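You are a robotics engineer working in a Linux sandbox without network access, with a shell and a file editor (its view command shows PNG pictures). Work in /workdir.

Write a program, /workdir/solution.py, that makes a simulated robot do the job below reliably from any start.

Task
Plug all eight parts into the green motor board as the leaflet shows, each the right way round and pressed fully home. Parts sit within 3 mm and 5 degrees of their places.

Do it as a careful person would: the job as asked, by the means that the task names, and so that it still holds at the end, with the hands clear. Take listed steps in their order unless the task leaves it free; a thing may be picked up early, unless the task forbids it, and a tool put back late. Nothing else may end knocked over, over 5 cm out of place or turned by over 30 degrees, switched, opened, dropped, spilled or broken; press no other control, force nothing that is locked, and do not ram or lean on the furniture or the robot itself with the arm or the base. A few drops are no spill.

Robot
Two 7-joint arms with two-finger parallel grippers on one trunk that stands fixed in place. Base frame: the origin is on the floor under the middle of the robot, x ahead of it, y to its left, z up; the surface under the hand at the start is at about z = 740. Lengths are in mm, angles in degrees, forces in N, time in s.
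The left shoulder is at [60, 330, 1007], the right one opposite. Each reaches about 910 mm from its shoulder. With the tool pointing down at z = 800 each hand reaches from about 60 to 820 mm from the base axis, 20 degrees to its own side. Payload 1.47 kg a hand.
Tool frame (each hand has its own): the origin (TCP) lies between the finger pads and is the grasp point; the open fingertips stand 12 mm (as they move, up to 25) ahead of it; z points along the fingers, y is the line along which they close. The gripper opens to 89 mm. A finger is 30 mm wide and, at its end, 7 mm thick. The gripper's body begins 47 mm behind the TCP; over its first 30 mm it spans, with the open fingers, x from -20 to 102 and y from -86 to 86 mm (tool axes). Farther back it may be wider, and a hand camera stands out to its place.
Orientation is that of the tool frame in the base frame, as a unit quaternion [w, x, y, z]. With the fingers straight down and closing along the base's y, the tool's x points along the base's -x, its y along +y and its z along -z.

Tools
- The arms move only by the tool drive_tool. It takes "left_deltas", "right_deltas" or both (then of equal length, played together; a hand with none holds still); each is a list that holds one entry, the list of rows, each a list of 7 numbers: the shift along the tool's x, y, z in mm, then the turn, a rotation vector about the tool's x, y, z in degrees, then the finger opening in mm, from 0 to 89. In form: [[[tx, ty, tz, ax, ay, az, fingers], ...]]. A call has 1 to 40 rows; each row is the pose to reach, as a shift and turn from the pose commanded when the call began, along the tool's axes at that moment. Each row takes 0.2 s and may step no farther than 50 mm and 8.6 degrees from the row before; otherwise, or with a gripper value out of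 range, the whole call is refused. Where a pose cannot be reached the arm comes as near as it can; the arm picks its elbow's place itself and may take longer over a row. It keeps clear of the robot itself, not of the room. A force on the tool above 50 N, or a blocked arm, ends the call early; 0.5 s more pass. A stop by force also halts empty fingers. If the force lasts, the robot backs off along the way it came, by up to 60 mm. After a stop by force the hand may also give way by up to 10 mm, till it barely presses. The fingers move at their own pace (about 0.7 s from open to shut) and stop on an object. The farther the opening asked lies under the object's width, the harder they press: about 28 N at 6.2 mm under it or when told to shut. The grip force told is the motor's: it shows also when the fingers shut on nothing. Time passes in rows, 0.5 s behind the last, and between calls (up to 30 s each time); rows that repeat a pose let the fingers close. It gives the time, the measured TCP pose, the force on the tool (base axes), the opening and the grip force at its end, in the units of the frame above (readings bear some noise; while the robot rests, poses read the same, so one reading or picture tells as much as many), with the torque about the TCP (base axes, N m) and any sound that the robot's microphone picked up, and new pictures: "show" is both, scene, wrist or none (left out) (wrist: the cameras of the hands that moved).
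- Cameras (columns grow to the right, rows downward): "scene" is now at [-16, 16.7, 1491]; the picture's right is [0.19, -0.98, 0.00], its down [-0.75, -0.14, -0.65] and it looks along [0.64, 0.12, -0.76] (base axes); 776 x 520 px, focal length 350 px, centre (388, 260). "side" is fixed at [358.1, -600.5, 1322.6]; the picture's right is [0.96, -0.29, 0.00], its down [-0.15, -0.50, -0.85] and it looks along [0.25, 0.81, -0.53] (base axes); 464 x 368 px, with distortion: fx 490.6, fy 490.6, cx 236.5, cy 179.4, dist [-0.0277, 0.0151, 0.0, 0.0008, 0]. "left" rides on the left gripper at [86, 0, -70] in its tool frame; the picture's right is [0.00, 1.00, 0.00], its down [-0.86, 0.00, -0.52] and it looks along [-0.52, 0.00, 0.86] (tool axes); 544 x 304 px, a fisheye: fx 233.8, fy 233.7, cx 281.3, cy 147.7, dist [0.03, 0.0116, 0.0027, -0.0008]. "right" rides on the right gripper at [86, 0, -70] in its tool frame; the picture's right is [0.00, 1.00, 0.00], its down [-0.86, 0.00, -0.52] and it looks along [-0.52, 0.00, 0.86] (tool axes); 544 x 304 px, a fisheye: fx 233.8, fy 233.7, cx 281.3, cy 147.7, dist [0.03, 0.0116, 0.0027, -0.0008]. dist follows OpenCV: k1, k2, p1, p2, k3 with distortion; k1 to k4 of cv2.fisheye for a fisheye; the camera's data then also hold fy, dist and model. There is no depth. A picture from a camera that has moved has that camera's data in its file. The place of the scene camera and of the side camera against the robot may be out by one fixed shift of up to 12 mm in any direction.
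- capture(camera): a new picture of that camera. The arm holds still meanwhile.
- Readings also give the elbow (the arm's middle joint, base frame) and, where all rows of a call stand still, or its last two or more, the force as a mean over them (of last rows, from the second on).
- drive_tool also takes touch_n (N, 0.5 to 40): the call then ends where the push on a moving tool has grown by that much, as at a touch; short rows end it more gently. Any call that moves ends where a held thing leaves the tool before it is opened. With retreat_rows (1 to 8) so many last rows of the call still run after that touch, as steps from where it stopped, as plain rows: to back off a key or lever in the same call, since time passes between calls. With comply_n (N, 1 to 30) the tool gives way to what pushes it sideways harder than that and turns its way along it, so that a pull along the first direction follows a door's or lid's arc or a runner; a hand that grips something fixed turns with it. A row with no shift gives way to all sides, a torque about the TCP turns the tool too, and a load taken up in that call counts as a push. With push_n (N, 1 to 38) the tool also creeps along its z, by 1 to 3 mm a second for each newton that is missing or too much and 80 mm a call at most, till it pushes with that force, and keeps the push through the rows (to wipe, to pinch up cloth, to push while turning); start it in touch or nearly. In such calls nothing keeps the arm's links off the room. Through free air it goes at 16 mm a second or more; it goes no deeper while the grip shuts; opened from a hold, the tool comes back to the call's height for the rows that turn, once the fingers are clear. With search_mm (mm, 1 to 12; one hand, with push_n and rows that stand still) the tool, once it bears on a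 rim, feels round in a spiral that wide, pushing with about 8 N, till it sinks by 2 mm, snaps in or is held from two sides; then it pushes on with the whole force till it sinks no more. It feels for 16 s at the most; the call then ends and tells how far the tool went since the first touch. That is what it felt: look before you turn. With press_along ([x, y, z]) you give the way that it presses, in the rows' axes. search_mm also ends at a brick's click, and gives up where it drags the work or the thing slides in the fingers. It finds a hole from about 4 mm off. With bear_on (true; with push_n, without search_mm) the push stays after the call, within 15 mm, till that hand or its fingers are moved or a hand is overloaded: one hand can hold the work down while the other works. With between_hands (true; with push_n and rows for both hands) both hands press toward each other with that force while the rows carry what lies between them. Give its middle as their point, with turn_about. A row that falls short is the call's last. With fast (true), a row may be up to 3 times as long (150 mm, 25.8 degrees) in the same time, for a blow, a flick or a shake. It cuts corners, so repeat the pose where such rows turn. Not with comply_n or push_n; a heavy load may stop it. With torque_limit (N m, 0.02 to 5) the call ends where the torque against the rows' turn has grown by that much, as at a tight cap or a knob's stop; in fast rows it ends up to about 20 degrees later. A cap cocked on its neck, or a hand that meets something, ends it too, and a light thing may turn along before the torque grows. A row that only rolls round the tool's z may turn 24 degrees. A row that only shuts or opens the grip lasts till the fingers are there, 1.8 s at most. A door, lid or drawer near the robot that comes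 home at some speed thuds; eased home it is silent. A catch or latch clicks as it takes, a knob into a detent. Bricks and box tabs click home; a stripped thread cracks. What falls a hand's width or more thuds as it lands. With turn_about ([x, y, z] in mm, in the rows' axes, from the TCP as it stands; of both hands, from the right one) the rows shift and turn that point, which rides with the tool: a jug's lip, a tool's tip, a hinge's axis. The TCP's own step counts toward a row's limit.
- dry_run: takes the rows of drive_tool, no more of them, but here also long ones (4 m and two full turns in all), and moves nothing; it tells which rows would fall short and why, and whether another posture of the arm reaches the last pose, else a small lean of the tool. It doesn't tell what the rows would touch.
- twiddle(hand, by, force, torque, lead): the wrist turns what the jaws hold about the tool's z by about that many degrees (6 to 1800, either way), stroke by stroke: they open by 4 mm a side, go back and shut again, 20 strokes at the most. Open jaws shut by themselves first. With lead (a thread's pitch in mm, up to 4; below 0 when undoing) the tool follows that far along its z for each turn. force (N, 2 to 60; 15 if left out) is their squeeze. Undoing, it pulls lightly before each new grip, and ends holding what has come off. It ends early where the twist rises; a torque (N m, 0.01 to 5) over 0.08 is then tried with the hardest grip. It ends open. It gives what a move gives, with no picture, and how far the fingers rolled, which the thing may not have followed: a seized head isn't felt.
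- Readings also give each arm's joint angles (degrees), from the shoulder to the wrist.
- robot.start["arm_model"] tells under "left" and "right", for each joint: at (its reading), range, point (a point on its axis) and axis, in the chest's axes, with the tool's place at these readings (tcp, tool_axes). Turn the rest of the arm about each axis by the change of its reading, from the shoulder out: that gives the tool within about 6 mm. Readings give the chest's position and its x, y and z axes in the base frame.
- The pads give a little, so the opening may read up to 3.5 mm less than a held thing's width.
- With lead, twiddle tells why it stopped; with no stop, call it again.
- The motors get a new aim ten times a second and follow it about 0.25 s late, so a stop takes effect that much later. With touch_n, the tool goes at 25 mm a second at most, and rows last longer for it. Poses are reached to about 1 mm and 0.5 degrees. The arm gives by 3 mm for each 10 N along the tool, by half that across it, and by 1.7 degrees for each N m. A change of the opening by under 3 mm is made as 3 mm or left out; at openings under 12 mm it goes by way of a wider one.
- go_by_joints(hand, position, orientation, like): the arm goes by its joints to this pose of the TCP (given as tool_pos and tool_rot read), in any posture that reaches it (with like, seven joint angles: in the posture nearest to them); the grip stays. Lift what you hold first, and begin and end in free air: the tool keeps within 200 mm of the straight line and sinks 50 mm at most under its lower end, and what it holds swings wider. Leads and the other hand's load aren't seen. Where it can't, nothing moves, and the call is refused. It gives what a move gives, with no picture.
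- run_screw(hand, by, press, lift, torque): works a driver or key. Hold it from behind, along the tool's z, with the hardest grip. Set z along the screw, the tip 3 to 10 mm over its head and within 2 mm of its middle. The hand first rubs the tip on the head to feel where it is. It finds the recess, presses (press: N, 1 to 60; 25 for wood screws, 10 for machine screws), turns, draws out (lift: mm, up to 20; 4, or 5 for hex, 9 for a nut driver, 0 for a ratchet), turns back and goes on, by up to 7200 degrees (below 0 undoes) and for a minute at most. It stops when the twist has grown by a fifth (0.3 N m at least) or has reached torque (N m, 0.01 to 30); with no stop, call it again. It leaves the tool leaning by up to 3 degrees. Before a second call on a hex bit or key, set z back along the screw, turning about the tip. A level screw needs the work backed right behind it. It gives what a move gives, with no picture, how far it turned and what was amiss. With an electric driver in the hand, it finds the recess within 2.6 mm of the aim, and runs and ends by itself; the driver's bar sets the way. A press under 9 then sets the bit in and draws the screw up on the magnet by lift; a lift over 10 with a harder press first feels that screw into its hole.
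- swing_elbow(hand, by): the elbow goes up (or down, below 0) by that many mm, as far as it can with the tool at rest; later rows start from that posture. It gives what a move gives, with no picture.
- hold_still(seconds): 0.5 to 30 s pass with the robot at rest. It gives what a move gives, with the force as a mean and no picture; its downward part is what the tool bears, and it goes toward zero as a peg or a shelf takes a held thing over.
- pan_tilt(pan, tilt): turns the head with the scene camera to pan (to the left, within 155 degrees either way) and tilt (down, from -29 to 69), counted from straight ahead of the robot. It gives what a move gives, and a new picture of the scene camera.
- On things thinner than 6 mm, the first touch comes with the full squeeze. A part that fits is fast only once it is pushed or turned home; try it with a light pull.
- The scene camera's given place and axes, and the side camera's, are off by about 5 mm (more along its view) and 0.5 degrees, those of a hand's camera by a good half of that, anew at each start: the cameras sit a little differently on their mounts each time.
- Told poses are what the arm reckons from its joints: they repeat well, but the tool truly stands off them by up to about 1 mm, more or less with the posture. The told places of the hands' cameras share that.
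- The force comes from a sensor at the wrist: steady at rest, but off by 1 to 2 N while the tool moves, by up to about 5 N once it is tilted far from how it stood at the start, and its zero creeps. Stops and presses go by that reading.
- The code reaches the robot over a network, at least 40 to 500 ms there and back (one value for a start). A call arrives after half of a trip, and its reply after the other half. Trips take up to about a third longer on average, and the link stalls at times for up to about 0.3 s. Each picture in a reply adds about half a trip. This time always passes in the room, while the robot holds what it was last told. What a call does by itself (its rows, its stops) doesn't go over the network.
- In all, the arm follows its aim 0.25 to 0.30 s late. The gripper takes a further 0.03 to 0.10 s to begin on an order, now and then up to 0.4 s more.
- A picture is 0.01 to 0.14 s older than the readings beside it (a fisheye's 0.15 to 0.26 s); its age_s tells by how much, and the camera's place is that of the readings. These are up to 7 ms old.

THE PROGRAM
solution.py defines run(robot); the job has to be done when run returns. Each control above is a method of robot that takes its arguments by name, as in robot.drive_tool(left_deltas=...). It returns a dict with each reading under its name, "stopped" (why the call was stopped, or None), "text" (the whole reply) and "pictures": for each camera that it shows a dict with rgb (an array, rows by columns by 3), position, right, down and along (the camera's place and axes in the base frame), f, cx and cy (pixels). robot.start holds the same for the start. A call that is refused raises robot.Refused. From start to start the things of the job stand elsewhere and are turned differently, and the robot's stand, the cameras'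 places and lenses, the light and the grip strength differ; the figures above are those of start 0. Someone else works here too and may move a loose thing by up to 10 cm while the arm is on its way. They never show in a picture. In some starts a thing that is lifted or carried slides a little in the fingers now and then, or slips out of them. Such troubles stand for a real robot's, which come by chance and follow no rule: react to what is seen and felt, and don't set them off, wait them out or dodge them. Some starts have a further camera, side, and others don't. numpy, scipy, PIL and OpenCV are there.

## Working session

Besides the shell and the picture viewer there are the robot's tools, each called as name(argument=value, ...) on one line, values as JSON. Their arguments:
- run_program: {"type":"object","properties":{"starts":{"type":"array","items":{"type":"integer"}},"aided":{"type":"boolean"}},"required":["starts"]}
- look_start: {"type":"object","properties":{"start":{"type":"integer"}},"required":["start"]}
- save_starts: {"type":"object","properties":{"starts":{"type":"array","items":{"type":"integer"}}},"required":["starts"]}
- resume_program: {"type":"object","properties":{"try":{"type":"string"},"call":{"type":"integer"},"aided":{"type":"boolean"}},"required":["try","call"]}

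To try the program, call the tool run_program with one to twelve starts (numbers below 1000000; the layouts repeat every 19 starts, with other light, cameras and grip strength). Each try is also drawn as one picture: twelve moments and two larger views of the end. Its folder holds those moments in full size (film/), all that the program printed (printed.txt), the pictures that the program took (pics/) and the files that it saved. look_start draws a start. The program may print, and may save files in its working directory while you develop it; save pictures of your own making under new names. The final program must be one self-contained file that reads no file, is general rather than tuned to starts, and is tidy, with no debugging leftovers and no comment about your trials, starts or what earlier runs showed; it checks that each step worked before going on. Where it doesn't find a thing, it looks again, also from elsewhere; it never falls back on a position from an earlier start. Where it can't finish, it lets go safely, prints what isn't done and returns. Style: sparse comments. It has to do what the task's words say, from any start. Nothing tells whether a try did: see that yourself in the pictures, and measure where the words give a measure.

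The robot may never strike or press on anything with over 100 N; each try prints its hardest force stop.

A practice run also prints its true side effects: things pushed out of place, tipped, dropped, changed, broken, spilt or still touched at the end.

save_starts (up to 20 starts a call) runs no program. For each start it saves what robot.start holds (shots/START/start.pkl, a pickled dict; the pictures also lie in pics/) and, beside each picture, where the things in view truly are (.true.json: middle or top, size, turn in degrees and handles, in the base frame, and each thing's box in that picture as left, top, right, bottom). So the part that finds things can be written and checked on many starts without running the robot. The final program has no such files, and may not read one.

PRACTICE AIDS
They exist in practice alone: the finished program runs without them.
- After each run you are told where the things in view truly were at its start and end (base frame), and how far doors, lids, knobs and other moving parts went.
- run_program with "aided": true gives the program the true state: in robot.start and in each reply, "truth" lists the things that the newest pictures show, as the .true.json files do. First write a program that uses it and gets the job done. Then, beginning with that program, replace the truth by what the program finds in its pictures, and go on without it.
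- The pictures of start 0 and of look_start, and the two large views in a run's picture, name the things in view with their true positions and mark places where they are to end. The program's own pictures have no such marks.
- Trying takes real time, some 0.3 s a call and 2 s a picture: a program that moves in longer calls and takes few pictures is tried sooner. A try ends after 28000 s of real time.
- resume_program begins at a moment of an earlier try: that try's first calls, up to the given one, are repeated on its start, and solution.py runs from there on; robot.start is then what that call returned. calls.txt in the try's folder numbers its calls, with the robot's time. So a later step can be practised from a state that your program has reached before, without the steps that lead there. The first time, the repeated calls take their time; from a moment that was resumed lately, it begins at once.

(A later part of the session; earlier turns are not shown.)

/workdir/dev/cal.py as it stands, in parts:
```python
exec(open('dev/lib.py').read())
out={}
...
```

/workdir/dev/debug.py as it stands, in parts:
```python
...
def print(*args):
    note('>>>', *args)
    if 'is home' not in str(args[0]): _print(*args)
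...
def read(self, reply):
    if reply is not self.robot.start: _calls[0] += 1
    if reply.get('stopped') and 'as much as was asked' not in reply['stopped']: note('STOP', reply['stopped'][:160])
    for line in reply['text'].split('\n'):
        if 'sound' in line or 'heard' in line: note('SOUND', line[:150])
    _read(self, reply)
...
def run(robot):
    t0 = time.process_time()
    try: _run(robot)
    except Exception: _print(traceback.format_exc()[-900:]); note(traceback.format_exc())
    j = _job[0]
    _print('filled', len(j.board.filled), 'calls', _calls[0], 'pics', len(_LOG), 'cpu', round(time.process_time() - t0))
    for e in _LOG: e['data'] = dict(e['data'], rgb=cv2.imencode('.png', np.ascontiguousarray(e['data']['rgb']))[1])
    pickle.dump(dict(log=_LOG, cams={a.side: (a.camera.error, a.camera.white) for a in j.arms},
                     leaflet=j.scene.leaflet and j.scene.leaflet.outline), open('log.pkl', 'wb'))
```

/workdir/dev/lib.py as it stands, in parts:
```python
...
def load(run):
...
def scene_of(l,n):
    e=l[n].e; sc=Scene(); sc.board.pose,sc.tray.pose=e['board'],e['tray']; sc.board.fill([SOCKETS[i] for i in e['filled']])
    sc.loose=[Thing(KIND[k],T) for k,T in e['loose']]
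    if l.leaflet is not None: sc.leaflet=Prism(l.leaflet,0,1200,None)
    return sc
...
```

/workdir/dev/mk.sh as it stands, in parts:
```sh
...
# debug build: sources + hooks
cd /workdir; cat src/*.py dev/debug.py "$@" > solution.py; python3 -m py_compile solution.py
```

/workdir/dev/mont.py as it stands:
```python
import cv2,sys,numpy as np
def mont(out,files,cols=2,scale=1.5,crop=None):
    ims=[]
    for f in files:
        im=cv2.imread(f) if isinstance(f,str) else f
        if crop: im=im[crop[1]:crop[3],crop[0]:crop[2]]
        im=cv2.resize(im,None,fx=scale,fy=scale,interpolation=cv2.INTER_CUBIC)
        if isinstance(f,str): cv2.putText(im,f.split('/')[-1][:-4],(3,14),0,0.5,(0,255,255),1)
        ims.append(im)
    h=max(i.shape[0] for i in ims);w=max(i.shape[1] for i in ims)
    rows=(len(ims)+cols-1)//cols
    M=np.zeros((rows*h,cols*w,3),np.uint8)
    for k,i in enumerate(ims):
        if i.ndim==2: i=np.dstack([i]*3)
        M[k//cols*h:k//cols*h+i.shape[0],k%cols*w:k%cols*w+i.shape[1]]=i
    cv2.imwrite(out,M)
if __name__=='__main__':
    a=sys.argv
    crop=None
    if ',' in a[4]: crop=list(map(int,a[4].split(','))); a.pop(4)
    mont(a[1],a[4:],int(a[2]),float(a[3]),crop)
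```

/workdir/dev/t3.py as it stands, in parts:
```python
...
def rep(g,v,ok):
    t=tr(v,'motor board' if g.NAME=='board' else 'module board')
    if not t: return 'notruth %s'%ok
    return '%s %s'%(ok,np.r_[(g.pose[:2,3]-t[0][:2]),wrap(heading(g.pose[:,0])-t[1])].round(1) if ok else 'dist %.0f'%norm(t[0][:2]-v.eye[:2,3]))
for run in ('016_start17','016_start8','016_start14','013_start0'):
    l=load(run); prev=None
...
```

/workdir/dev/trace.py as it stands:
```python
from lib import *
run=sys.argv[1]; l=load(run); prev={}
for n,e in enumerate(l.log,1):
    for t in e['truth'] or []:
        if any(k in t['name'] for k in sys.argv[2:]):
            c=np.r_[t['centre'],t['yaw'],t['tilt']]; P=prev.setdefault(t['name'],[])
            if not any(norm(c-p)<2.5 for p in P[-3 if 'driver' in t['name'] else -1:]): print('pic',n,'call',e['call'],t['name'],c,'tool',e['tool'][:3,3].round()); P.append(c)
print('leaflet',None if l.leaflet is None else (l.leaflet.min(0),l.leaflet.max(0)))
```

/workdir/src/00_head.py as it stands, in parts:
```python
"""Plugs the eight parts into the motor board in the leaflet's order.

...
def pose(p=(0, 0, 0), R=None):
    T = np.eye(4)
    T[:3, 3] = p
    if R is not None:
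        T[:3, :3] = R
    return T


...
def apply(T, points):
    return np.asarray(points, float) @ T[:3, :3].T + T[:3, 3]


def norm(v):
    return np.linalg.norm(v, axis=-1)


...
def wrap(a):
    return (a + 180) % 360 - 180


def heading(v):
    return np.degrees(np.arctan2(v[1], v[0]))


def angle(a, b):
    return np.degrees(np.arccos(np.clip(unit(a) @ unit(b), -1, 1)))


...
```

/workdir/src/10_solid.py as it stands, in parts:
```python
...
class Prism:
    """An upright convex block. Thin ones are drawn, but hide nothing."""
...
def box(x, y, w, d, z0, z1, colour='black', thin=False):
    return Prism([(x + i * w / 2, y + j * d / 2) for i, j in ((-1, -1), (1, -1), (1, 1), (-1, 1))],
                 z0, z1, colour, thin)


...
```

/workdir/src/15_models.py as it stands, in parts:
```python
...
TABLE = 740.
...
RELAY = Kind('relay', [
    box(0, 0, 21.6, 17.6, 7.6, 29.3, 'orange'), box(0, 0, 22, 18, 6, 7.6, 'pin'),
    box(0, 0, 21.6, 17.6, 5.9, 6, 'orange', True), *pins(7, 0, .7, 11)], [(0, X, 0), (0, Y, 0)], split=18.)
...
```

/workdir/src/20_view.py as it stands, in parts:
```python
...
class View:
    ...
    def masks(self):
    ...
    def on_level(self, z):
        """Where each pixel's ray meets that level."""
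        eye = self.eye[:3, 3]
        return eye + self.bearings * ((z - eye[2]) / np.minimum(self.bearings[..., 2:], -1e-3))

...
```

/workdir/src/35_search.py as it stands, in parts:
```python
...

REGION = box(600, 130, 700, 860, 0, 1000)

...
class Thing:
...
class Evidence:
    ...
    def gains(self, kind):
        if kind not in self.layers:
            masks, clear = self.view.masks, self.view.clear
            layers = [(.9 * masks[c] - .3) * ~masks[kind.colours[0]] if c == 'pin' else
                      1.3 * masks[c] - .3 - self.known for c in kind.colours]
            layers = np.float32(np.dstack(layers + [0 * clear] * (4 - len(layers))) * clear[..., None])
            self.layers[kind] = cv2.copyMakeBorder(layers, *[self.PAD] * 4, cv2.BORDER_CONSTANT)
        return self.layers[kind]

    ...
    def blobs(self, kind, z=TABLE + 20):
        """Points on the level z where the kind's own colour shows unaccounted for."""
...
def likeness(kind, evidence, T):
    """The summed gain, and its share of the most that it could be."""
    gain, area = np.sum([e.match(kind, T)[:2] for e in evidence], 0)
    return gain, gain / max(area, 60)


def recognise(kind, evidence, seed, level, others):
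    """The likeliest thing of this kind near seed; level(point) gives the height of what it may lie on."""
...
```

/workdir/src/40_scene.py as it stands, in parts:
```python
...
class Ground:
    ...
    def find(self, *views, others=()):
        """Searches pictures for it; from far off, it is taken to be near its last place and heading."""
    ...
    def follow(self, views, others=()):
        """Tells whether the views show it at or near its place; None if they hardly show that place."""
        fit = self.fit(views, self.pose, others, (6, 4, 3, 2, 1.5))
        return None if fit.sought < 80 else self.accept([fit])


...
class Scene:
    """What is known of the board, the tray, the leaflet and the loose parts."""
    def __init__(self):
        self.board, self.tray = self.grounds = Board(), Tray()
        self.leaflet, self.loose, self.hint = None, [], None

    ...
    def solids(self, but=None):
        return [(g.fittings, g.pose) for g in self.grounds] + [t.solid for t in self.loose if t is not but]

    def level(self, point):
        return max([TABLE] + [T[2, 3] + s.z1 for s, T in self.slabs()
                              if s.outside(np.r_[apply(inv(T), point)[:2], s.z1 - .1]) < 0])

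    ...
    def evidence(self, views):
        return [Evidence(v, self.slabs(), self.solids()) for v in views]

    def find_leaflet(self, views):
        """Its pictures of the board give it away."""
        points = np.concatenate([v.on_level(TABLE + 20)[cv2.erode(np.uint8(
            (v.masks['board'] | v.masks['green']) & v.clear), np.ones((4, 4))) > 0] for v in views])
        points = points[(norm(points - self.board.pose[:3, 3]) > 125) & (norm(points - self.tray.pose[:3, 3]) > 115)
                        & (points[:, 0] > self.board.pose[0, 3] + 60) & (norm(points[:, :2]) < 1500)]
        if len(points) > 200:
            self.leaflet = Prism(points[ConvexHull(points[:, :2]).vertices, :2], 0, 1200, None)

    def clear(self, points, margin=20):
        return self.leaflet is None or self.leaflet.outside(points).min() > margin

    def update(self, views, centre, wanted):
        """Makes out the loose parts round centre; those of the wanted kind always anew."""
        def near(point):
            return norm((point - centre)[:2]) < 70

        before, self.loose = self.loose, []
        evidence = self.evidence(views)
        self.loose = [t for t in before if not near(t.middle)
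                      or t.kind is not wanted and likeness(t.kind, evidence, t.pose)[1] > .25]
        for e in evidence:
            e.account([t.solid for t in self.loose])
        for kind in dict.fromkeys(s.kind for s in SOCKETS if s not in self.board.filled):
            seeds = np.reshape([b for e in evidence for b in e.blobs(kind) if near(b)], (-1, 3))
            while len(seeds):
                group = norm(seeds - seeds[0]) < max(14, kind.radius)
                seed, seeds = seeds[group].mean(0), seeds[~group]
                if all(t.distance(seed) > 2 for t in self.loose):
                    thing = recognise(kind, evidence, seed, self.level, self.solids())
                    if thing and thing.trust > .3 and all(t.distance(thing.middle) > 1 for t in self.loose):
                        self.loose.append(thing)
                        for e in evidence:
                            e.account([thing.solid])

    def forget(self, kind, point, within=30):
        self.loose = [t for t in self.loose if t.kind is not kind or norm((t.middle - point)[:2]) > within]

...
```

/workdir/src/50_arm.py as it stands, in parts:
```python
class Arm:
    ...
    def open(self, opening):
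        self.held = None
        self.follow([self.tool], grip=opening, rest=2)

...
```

View /workdir/v/a.png

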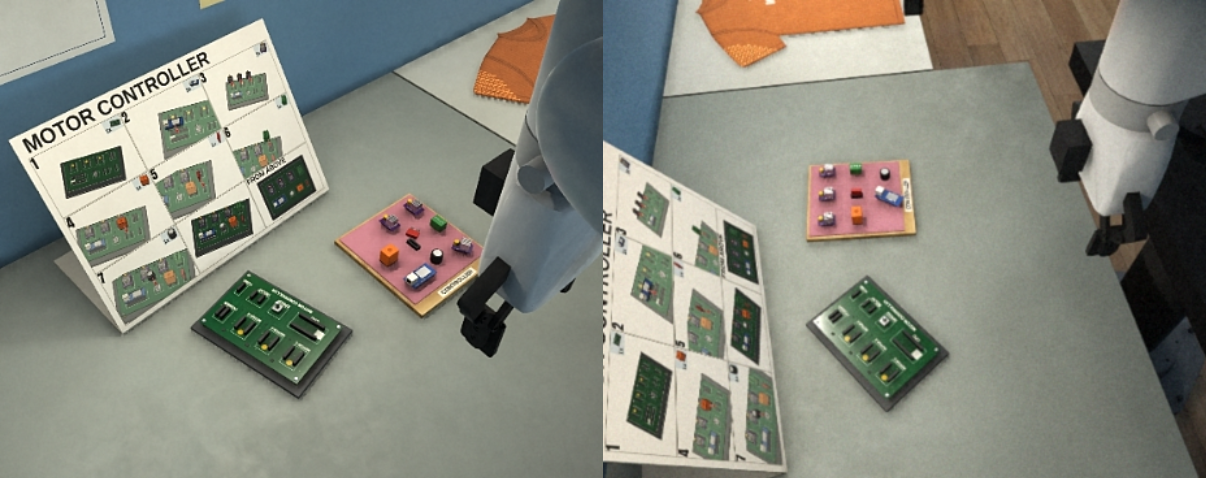

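```bash
cd /workdir && cat > dev/t4.py <<'E'
from lib import *
l=load('020_start1'); n=57; vs=[l[k] for k in (n-2,n-1,n)]; sc=scene_of(l,n); kind=RELAY; pt=np.array([608,67,755.])
_fp=fit_part
import lib
def spy(kind,views,T,spread,*a,**k):
    f=_fp(kind,views,T,spread,*a,**k); g=likeness(kind,ev,f.pose); th=Thing(kind,f.pose)
    if f.support>.6: print(spread[3],'tilt %.0f sup %.2f gain %.0f share %.2f low %.1f'%(angle(f.pose[:3,2],Z),f.support,*g,th.lowest),sc.level(th.middle),np.ptp([sc.level(p) for p in apply(f.pose, kind.prisms[0].corners)]))
    return f
lib.fit_part=spy
for g in sc.grounds: g.follow(vs)
sc.forget(kind,pt); ev=sc.evidence(vs)
seed=np.mean([b for e in ev for b in e.blobs(kind) if norm(b-pt)<30],0); print(seed)
th=recognise(kind,ev,seed,sc.level,sc.solids()); print(angle(th.pose[:3,2],Z))
E
python3 dev/t4.py
```

```text
[608.2   67.41 760.  ]
0.1 tilt 0 sup 0.84 gain 1702 share 0.93 low 733.8 740.0 0.0
10 tilt 0 sup 0.85 gain 1700 share 0.93 low 733.9 740.0 0.0
0.1 tilt 91 sup 0.67 gain 1589 share 0.77 low 741.2 740.0 0.0
10 tilt 91 sup 0.70 gain 1576 share 0.76 low 741.3 740.0 0.0
0.1 tilt 91 sup 0.62 gain 1445 share 0.70 low 741.3 740.0 0.0
0.1 tilt 180 sup 0.79 gain 1445 share 0.92 low 739.4 740.0 0.0
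10 tilt 179 sup 0.82 gain 1453 share 0.92 low 739.4 740.0 0.0
10 tilt 91 sup 0.70 gain 1576 share 0.76 low 741.3 740.0 0.0
10 tilt 91 sup 0.70 gain 1576 share 0.76 low 741.3 740.0 0.0
10 tilt 179 sup 0.82 gain 1453 share 0.92 low 739.4 740.0 0.0
0.1 tilt 180 sup 0.80 gain 1452 share 0.92 low 739.4 740.0 0.0
10 tilt 91 sup 0.70 gain 1575 share 0.76 low 741.3 740.0 0.0
10 tilt 91 sup 0.71 gain 1577 share 0.76 low 741.3 740.0 0.0
10 tilt 0 sup 0.85 gain 1701 share 0.93 low 733.8 740.0 0.0
0.1 tilt 1 sup 0.83 gain 1685 share 0.93 low 733.9 740.0 0.0
10 tilt 91 sup 0.71 gain 1575 share 0.76 low 741.3 740.0 0.0
10 tilt 91 sup 0.71 gain 1576 share 0.76 low 741.3 740.0 0.0
10 tilt 91 sup 0.70 gain 1576 share 0.76 low 741.3 740.0 0.0
0.1 tilt 91 sup 0.69 gain 1588 share 0.77 low 741.2 740.0 0.0
90.60436316355137
```

```bash
cd /workdir && python3 - <<'E'
p='src/35_search.py'; s=open(p).read()
s=s.replace("""(.9 * masks[c] - .3) * ~masks[kind.colours[0]] if c == 'pin' else""","""np.where(masks[kind.colours[0]], .6, .9 * masks[c] - .3) if c == 'pin' else""")
s=s.replace("REGION = box(600, 130, 700, 860, 0, 1000)","REGION = box(510, 90, 860, 940, 0, 1000)")
open(p,'w').write(s)
p='src/40_scene.py'; s=open(p).read()
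old=s[s.index("    def find_leaflet(self, views):"):s.index("    def update(self, views, centre, wanted):")]
new='''    def find_leaflet(self, views):
        """Finds how far ahead the leaflet's foot is, from its pictures of the board."""
        points = np.concatenate([v.on_level(TABLE + 20)[cv2.erode(np.uint8(
            (v.masks['board'] | v.masks['green']) & v.clear), np.ones((4, 4))) > 0] for v in views])
        ahead = max(g.pose[0, 3] for g in self.grounds) + 100
        points = points[(norm(points - self.board.pose[:3, 3]) > 125) & (points[:, 0] > ahead)]
        self.leaflet = np.percentile(points[:, 0], .5) if len(points) > 200 else ahead + 50

    def clear(self, points, margin=20):
        """Whether the points keep off the leaflet, which leans back."""
        return (points[:, 0] - .5 * np.clip(points[:, 2] - TABLE - 20, 0, 250)).max() < self.leaflet - margin

'''
s=s.replace(old,new).replace("self.leaflet, self.loose, self.hint = None, [], None","self.leaflet, self.loose, self.hint, self.snapped = np.inf, [], None, False")
open(p,'w').write(s)
for p in ('dev/debug.py',):
    s=open(p).read(); s=s.replace("leaflet=j.scene.leaflet and j.scene.leaflet.outline","leaflet=j.scene.leaflet"); open(p,'w').write(s)
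p='dev/lib.py'; s=open(p).read()
s=s.replace("    if l.leaflet is not None: sc.leaflet=Prism(l.leaflet,0,1200,None)","    sc.leaflet=l.leaflet if np.ndim(l.leaflet)==0 else l.leaflet[:,0].min()"); open(p,'w').write(s)
p='dev/trace.py'; s=open(p).read(); s=s.replace("None if l.leaflet is None else (l.leaflet.min(0),l.leaflet.max(0))","l.leaflet"); open(p,'w').write(s)
E
cat > dev/t5.py <<'E'
from lib import *
for run in ('020_start1','020_start2','020_start3','020_start4','016_start8','016_start17','016_start14'):
    l=load(run); sc=Scene(); vs=[l[5],l[6]]
    ok=[g.find(*vs) for g in sc.grounds]; sc.find_leaflet(vs)
    t={t['name']:t for v in vs for t in v.truth}
    print(run,ok,sc.leaflet.round(),t['controller leaflet']['centre'][0]-96,[np.r_[g.pose[:2,3]-t[n]['centre'][:2],wrap(heading(g.pose[:,0])-t[n]['yaw'])].round(1) for g,n in zip(sc.grounds,('motor board','module board'))])
E
export OMP_NUM_THREADS=1 OPENBLAS_NUM_THREADS=1; python3 dev/t5.py; (python3 dev/reg.py 020_start1 020_start2 020_start3 020_start4 > v/r1.txt 2>&1 &  python3 dev/reg.py 016_start8 016_start17 016_start14 013_start0 > v/r2.txt 2>&1; wait); cat v/r1.txt v/r2.txt
```

```text
020_start1 [True, True] 771.0 758.0 [array([ 0.4,  0.4, -0.5]), array([ 0.8, -1.1, -0. ])]
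020_start2 [True, True] 732.0 730.0 [array([ 0.4,  0.5, -0.1]), array([-1.2,  0.5,  0.2])]
020_start3 [True, True] 820.0 821.0 [array([-0.5, -1.6, -0.4]), array([ 0.1,  0.8, -0.2])]
020_start4 [True, True] 784.0 773.0 [array([ 1. ,  0.1, -0.4]), array([ 0.8,  0.5, -0. ])]
020_start3 126 left speed knob 0.7 ['MISS speed knob [421.0, 120.0, 748.0] tilt 0']
020_start3 136 left speed knob 0.7 ['MISS speed knob [419.0, 120.0, 748.0] tilt 0']
bad 2 of 79 {'processor module': [0.58, 0.74, 0.92], 'fuse': [0.72, 0.78, 0.93], 'terminal plug': [0.74, 0.75, 0.86], 'motor driver': [0.48, 0.59, 0.68], 'relay': [1.11, 1.12, 1.19], 'speed knob': [0.51, 0.57, 0.66]}
016_start14 65 left processor module 7.1 ['OFF processor module [-0.4 -0.4 -0.5] tilt 5 -4 trust 1.03 r15']
016_start14 68 right processor module 9.1 ['OFF processor module [ 2.1 -0.2  2.4] tilt 5 -4 trust 0.86 r6']
016_start14 74 left processor module 10.1 ['FALSE speed knob [444. -28. 746.] 0.34']
bad 3 of 91 {'processor module': [0.8, 0.84, 0.89], 'relay': [0.95, 1.11, 1.15], 'motor driver': [0.51, 0.57, 0.62], 'fuse': [0.74, 0.79, 0.84], 'terminal plug': [0.35, 0.35, 0.77], 'speed knob': [0.61, 0.61, 0.66]}Traceback (most recent call last):
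  File "/workdir/dev/t5.py", line 4, in <module>
    ok=[g.find(*vs) for g in sc.grounds]; sc.find_leaflet(vs)
                                          ~~~~~~~~~~~~~~~^^^^
  File "/workdir/src/40_scene.py", line 127, in find_leaflet
    ahead = max(g.pose[0, 3] for g in self.grounds) + 100
            ~~~^^^^^^^^^^^^^^^^^^^^^^^^^^^^^^^^^^^^
  File "/workdir/src/40_scene.py", line 127, in <genexpr>
    ahead = max(g.pose[0, 3] for g in self.grounds) + 100
                ~~~~~~^^^^^^
TypeError: 'NoneType' object is not subscriptable
```

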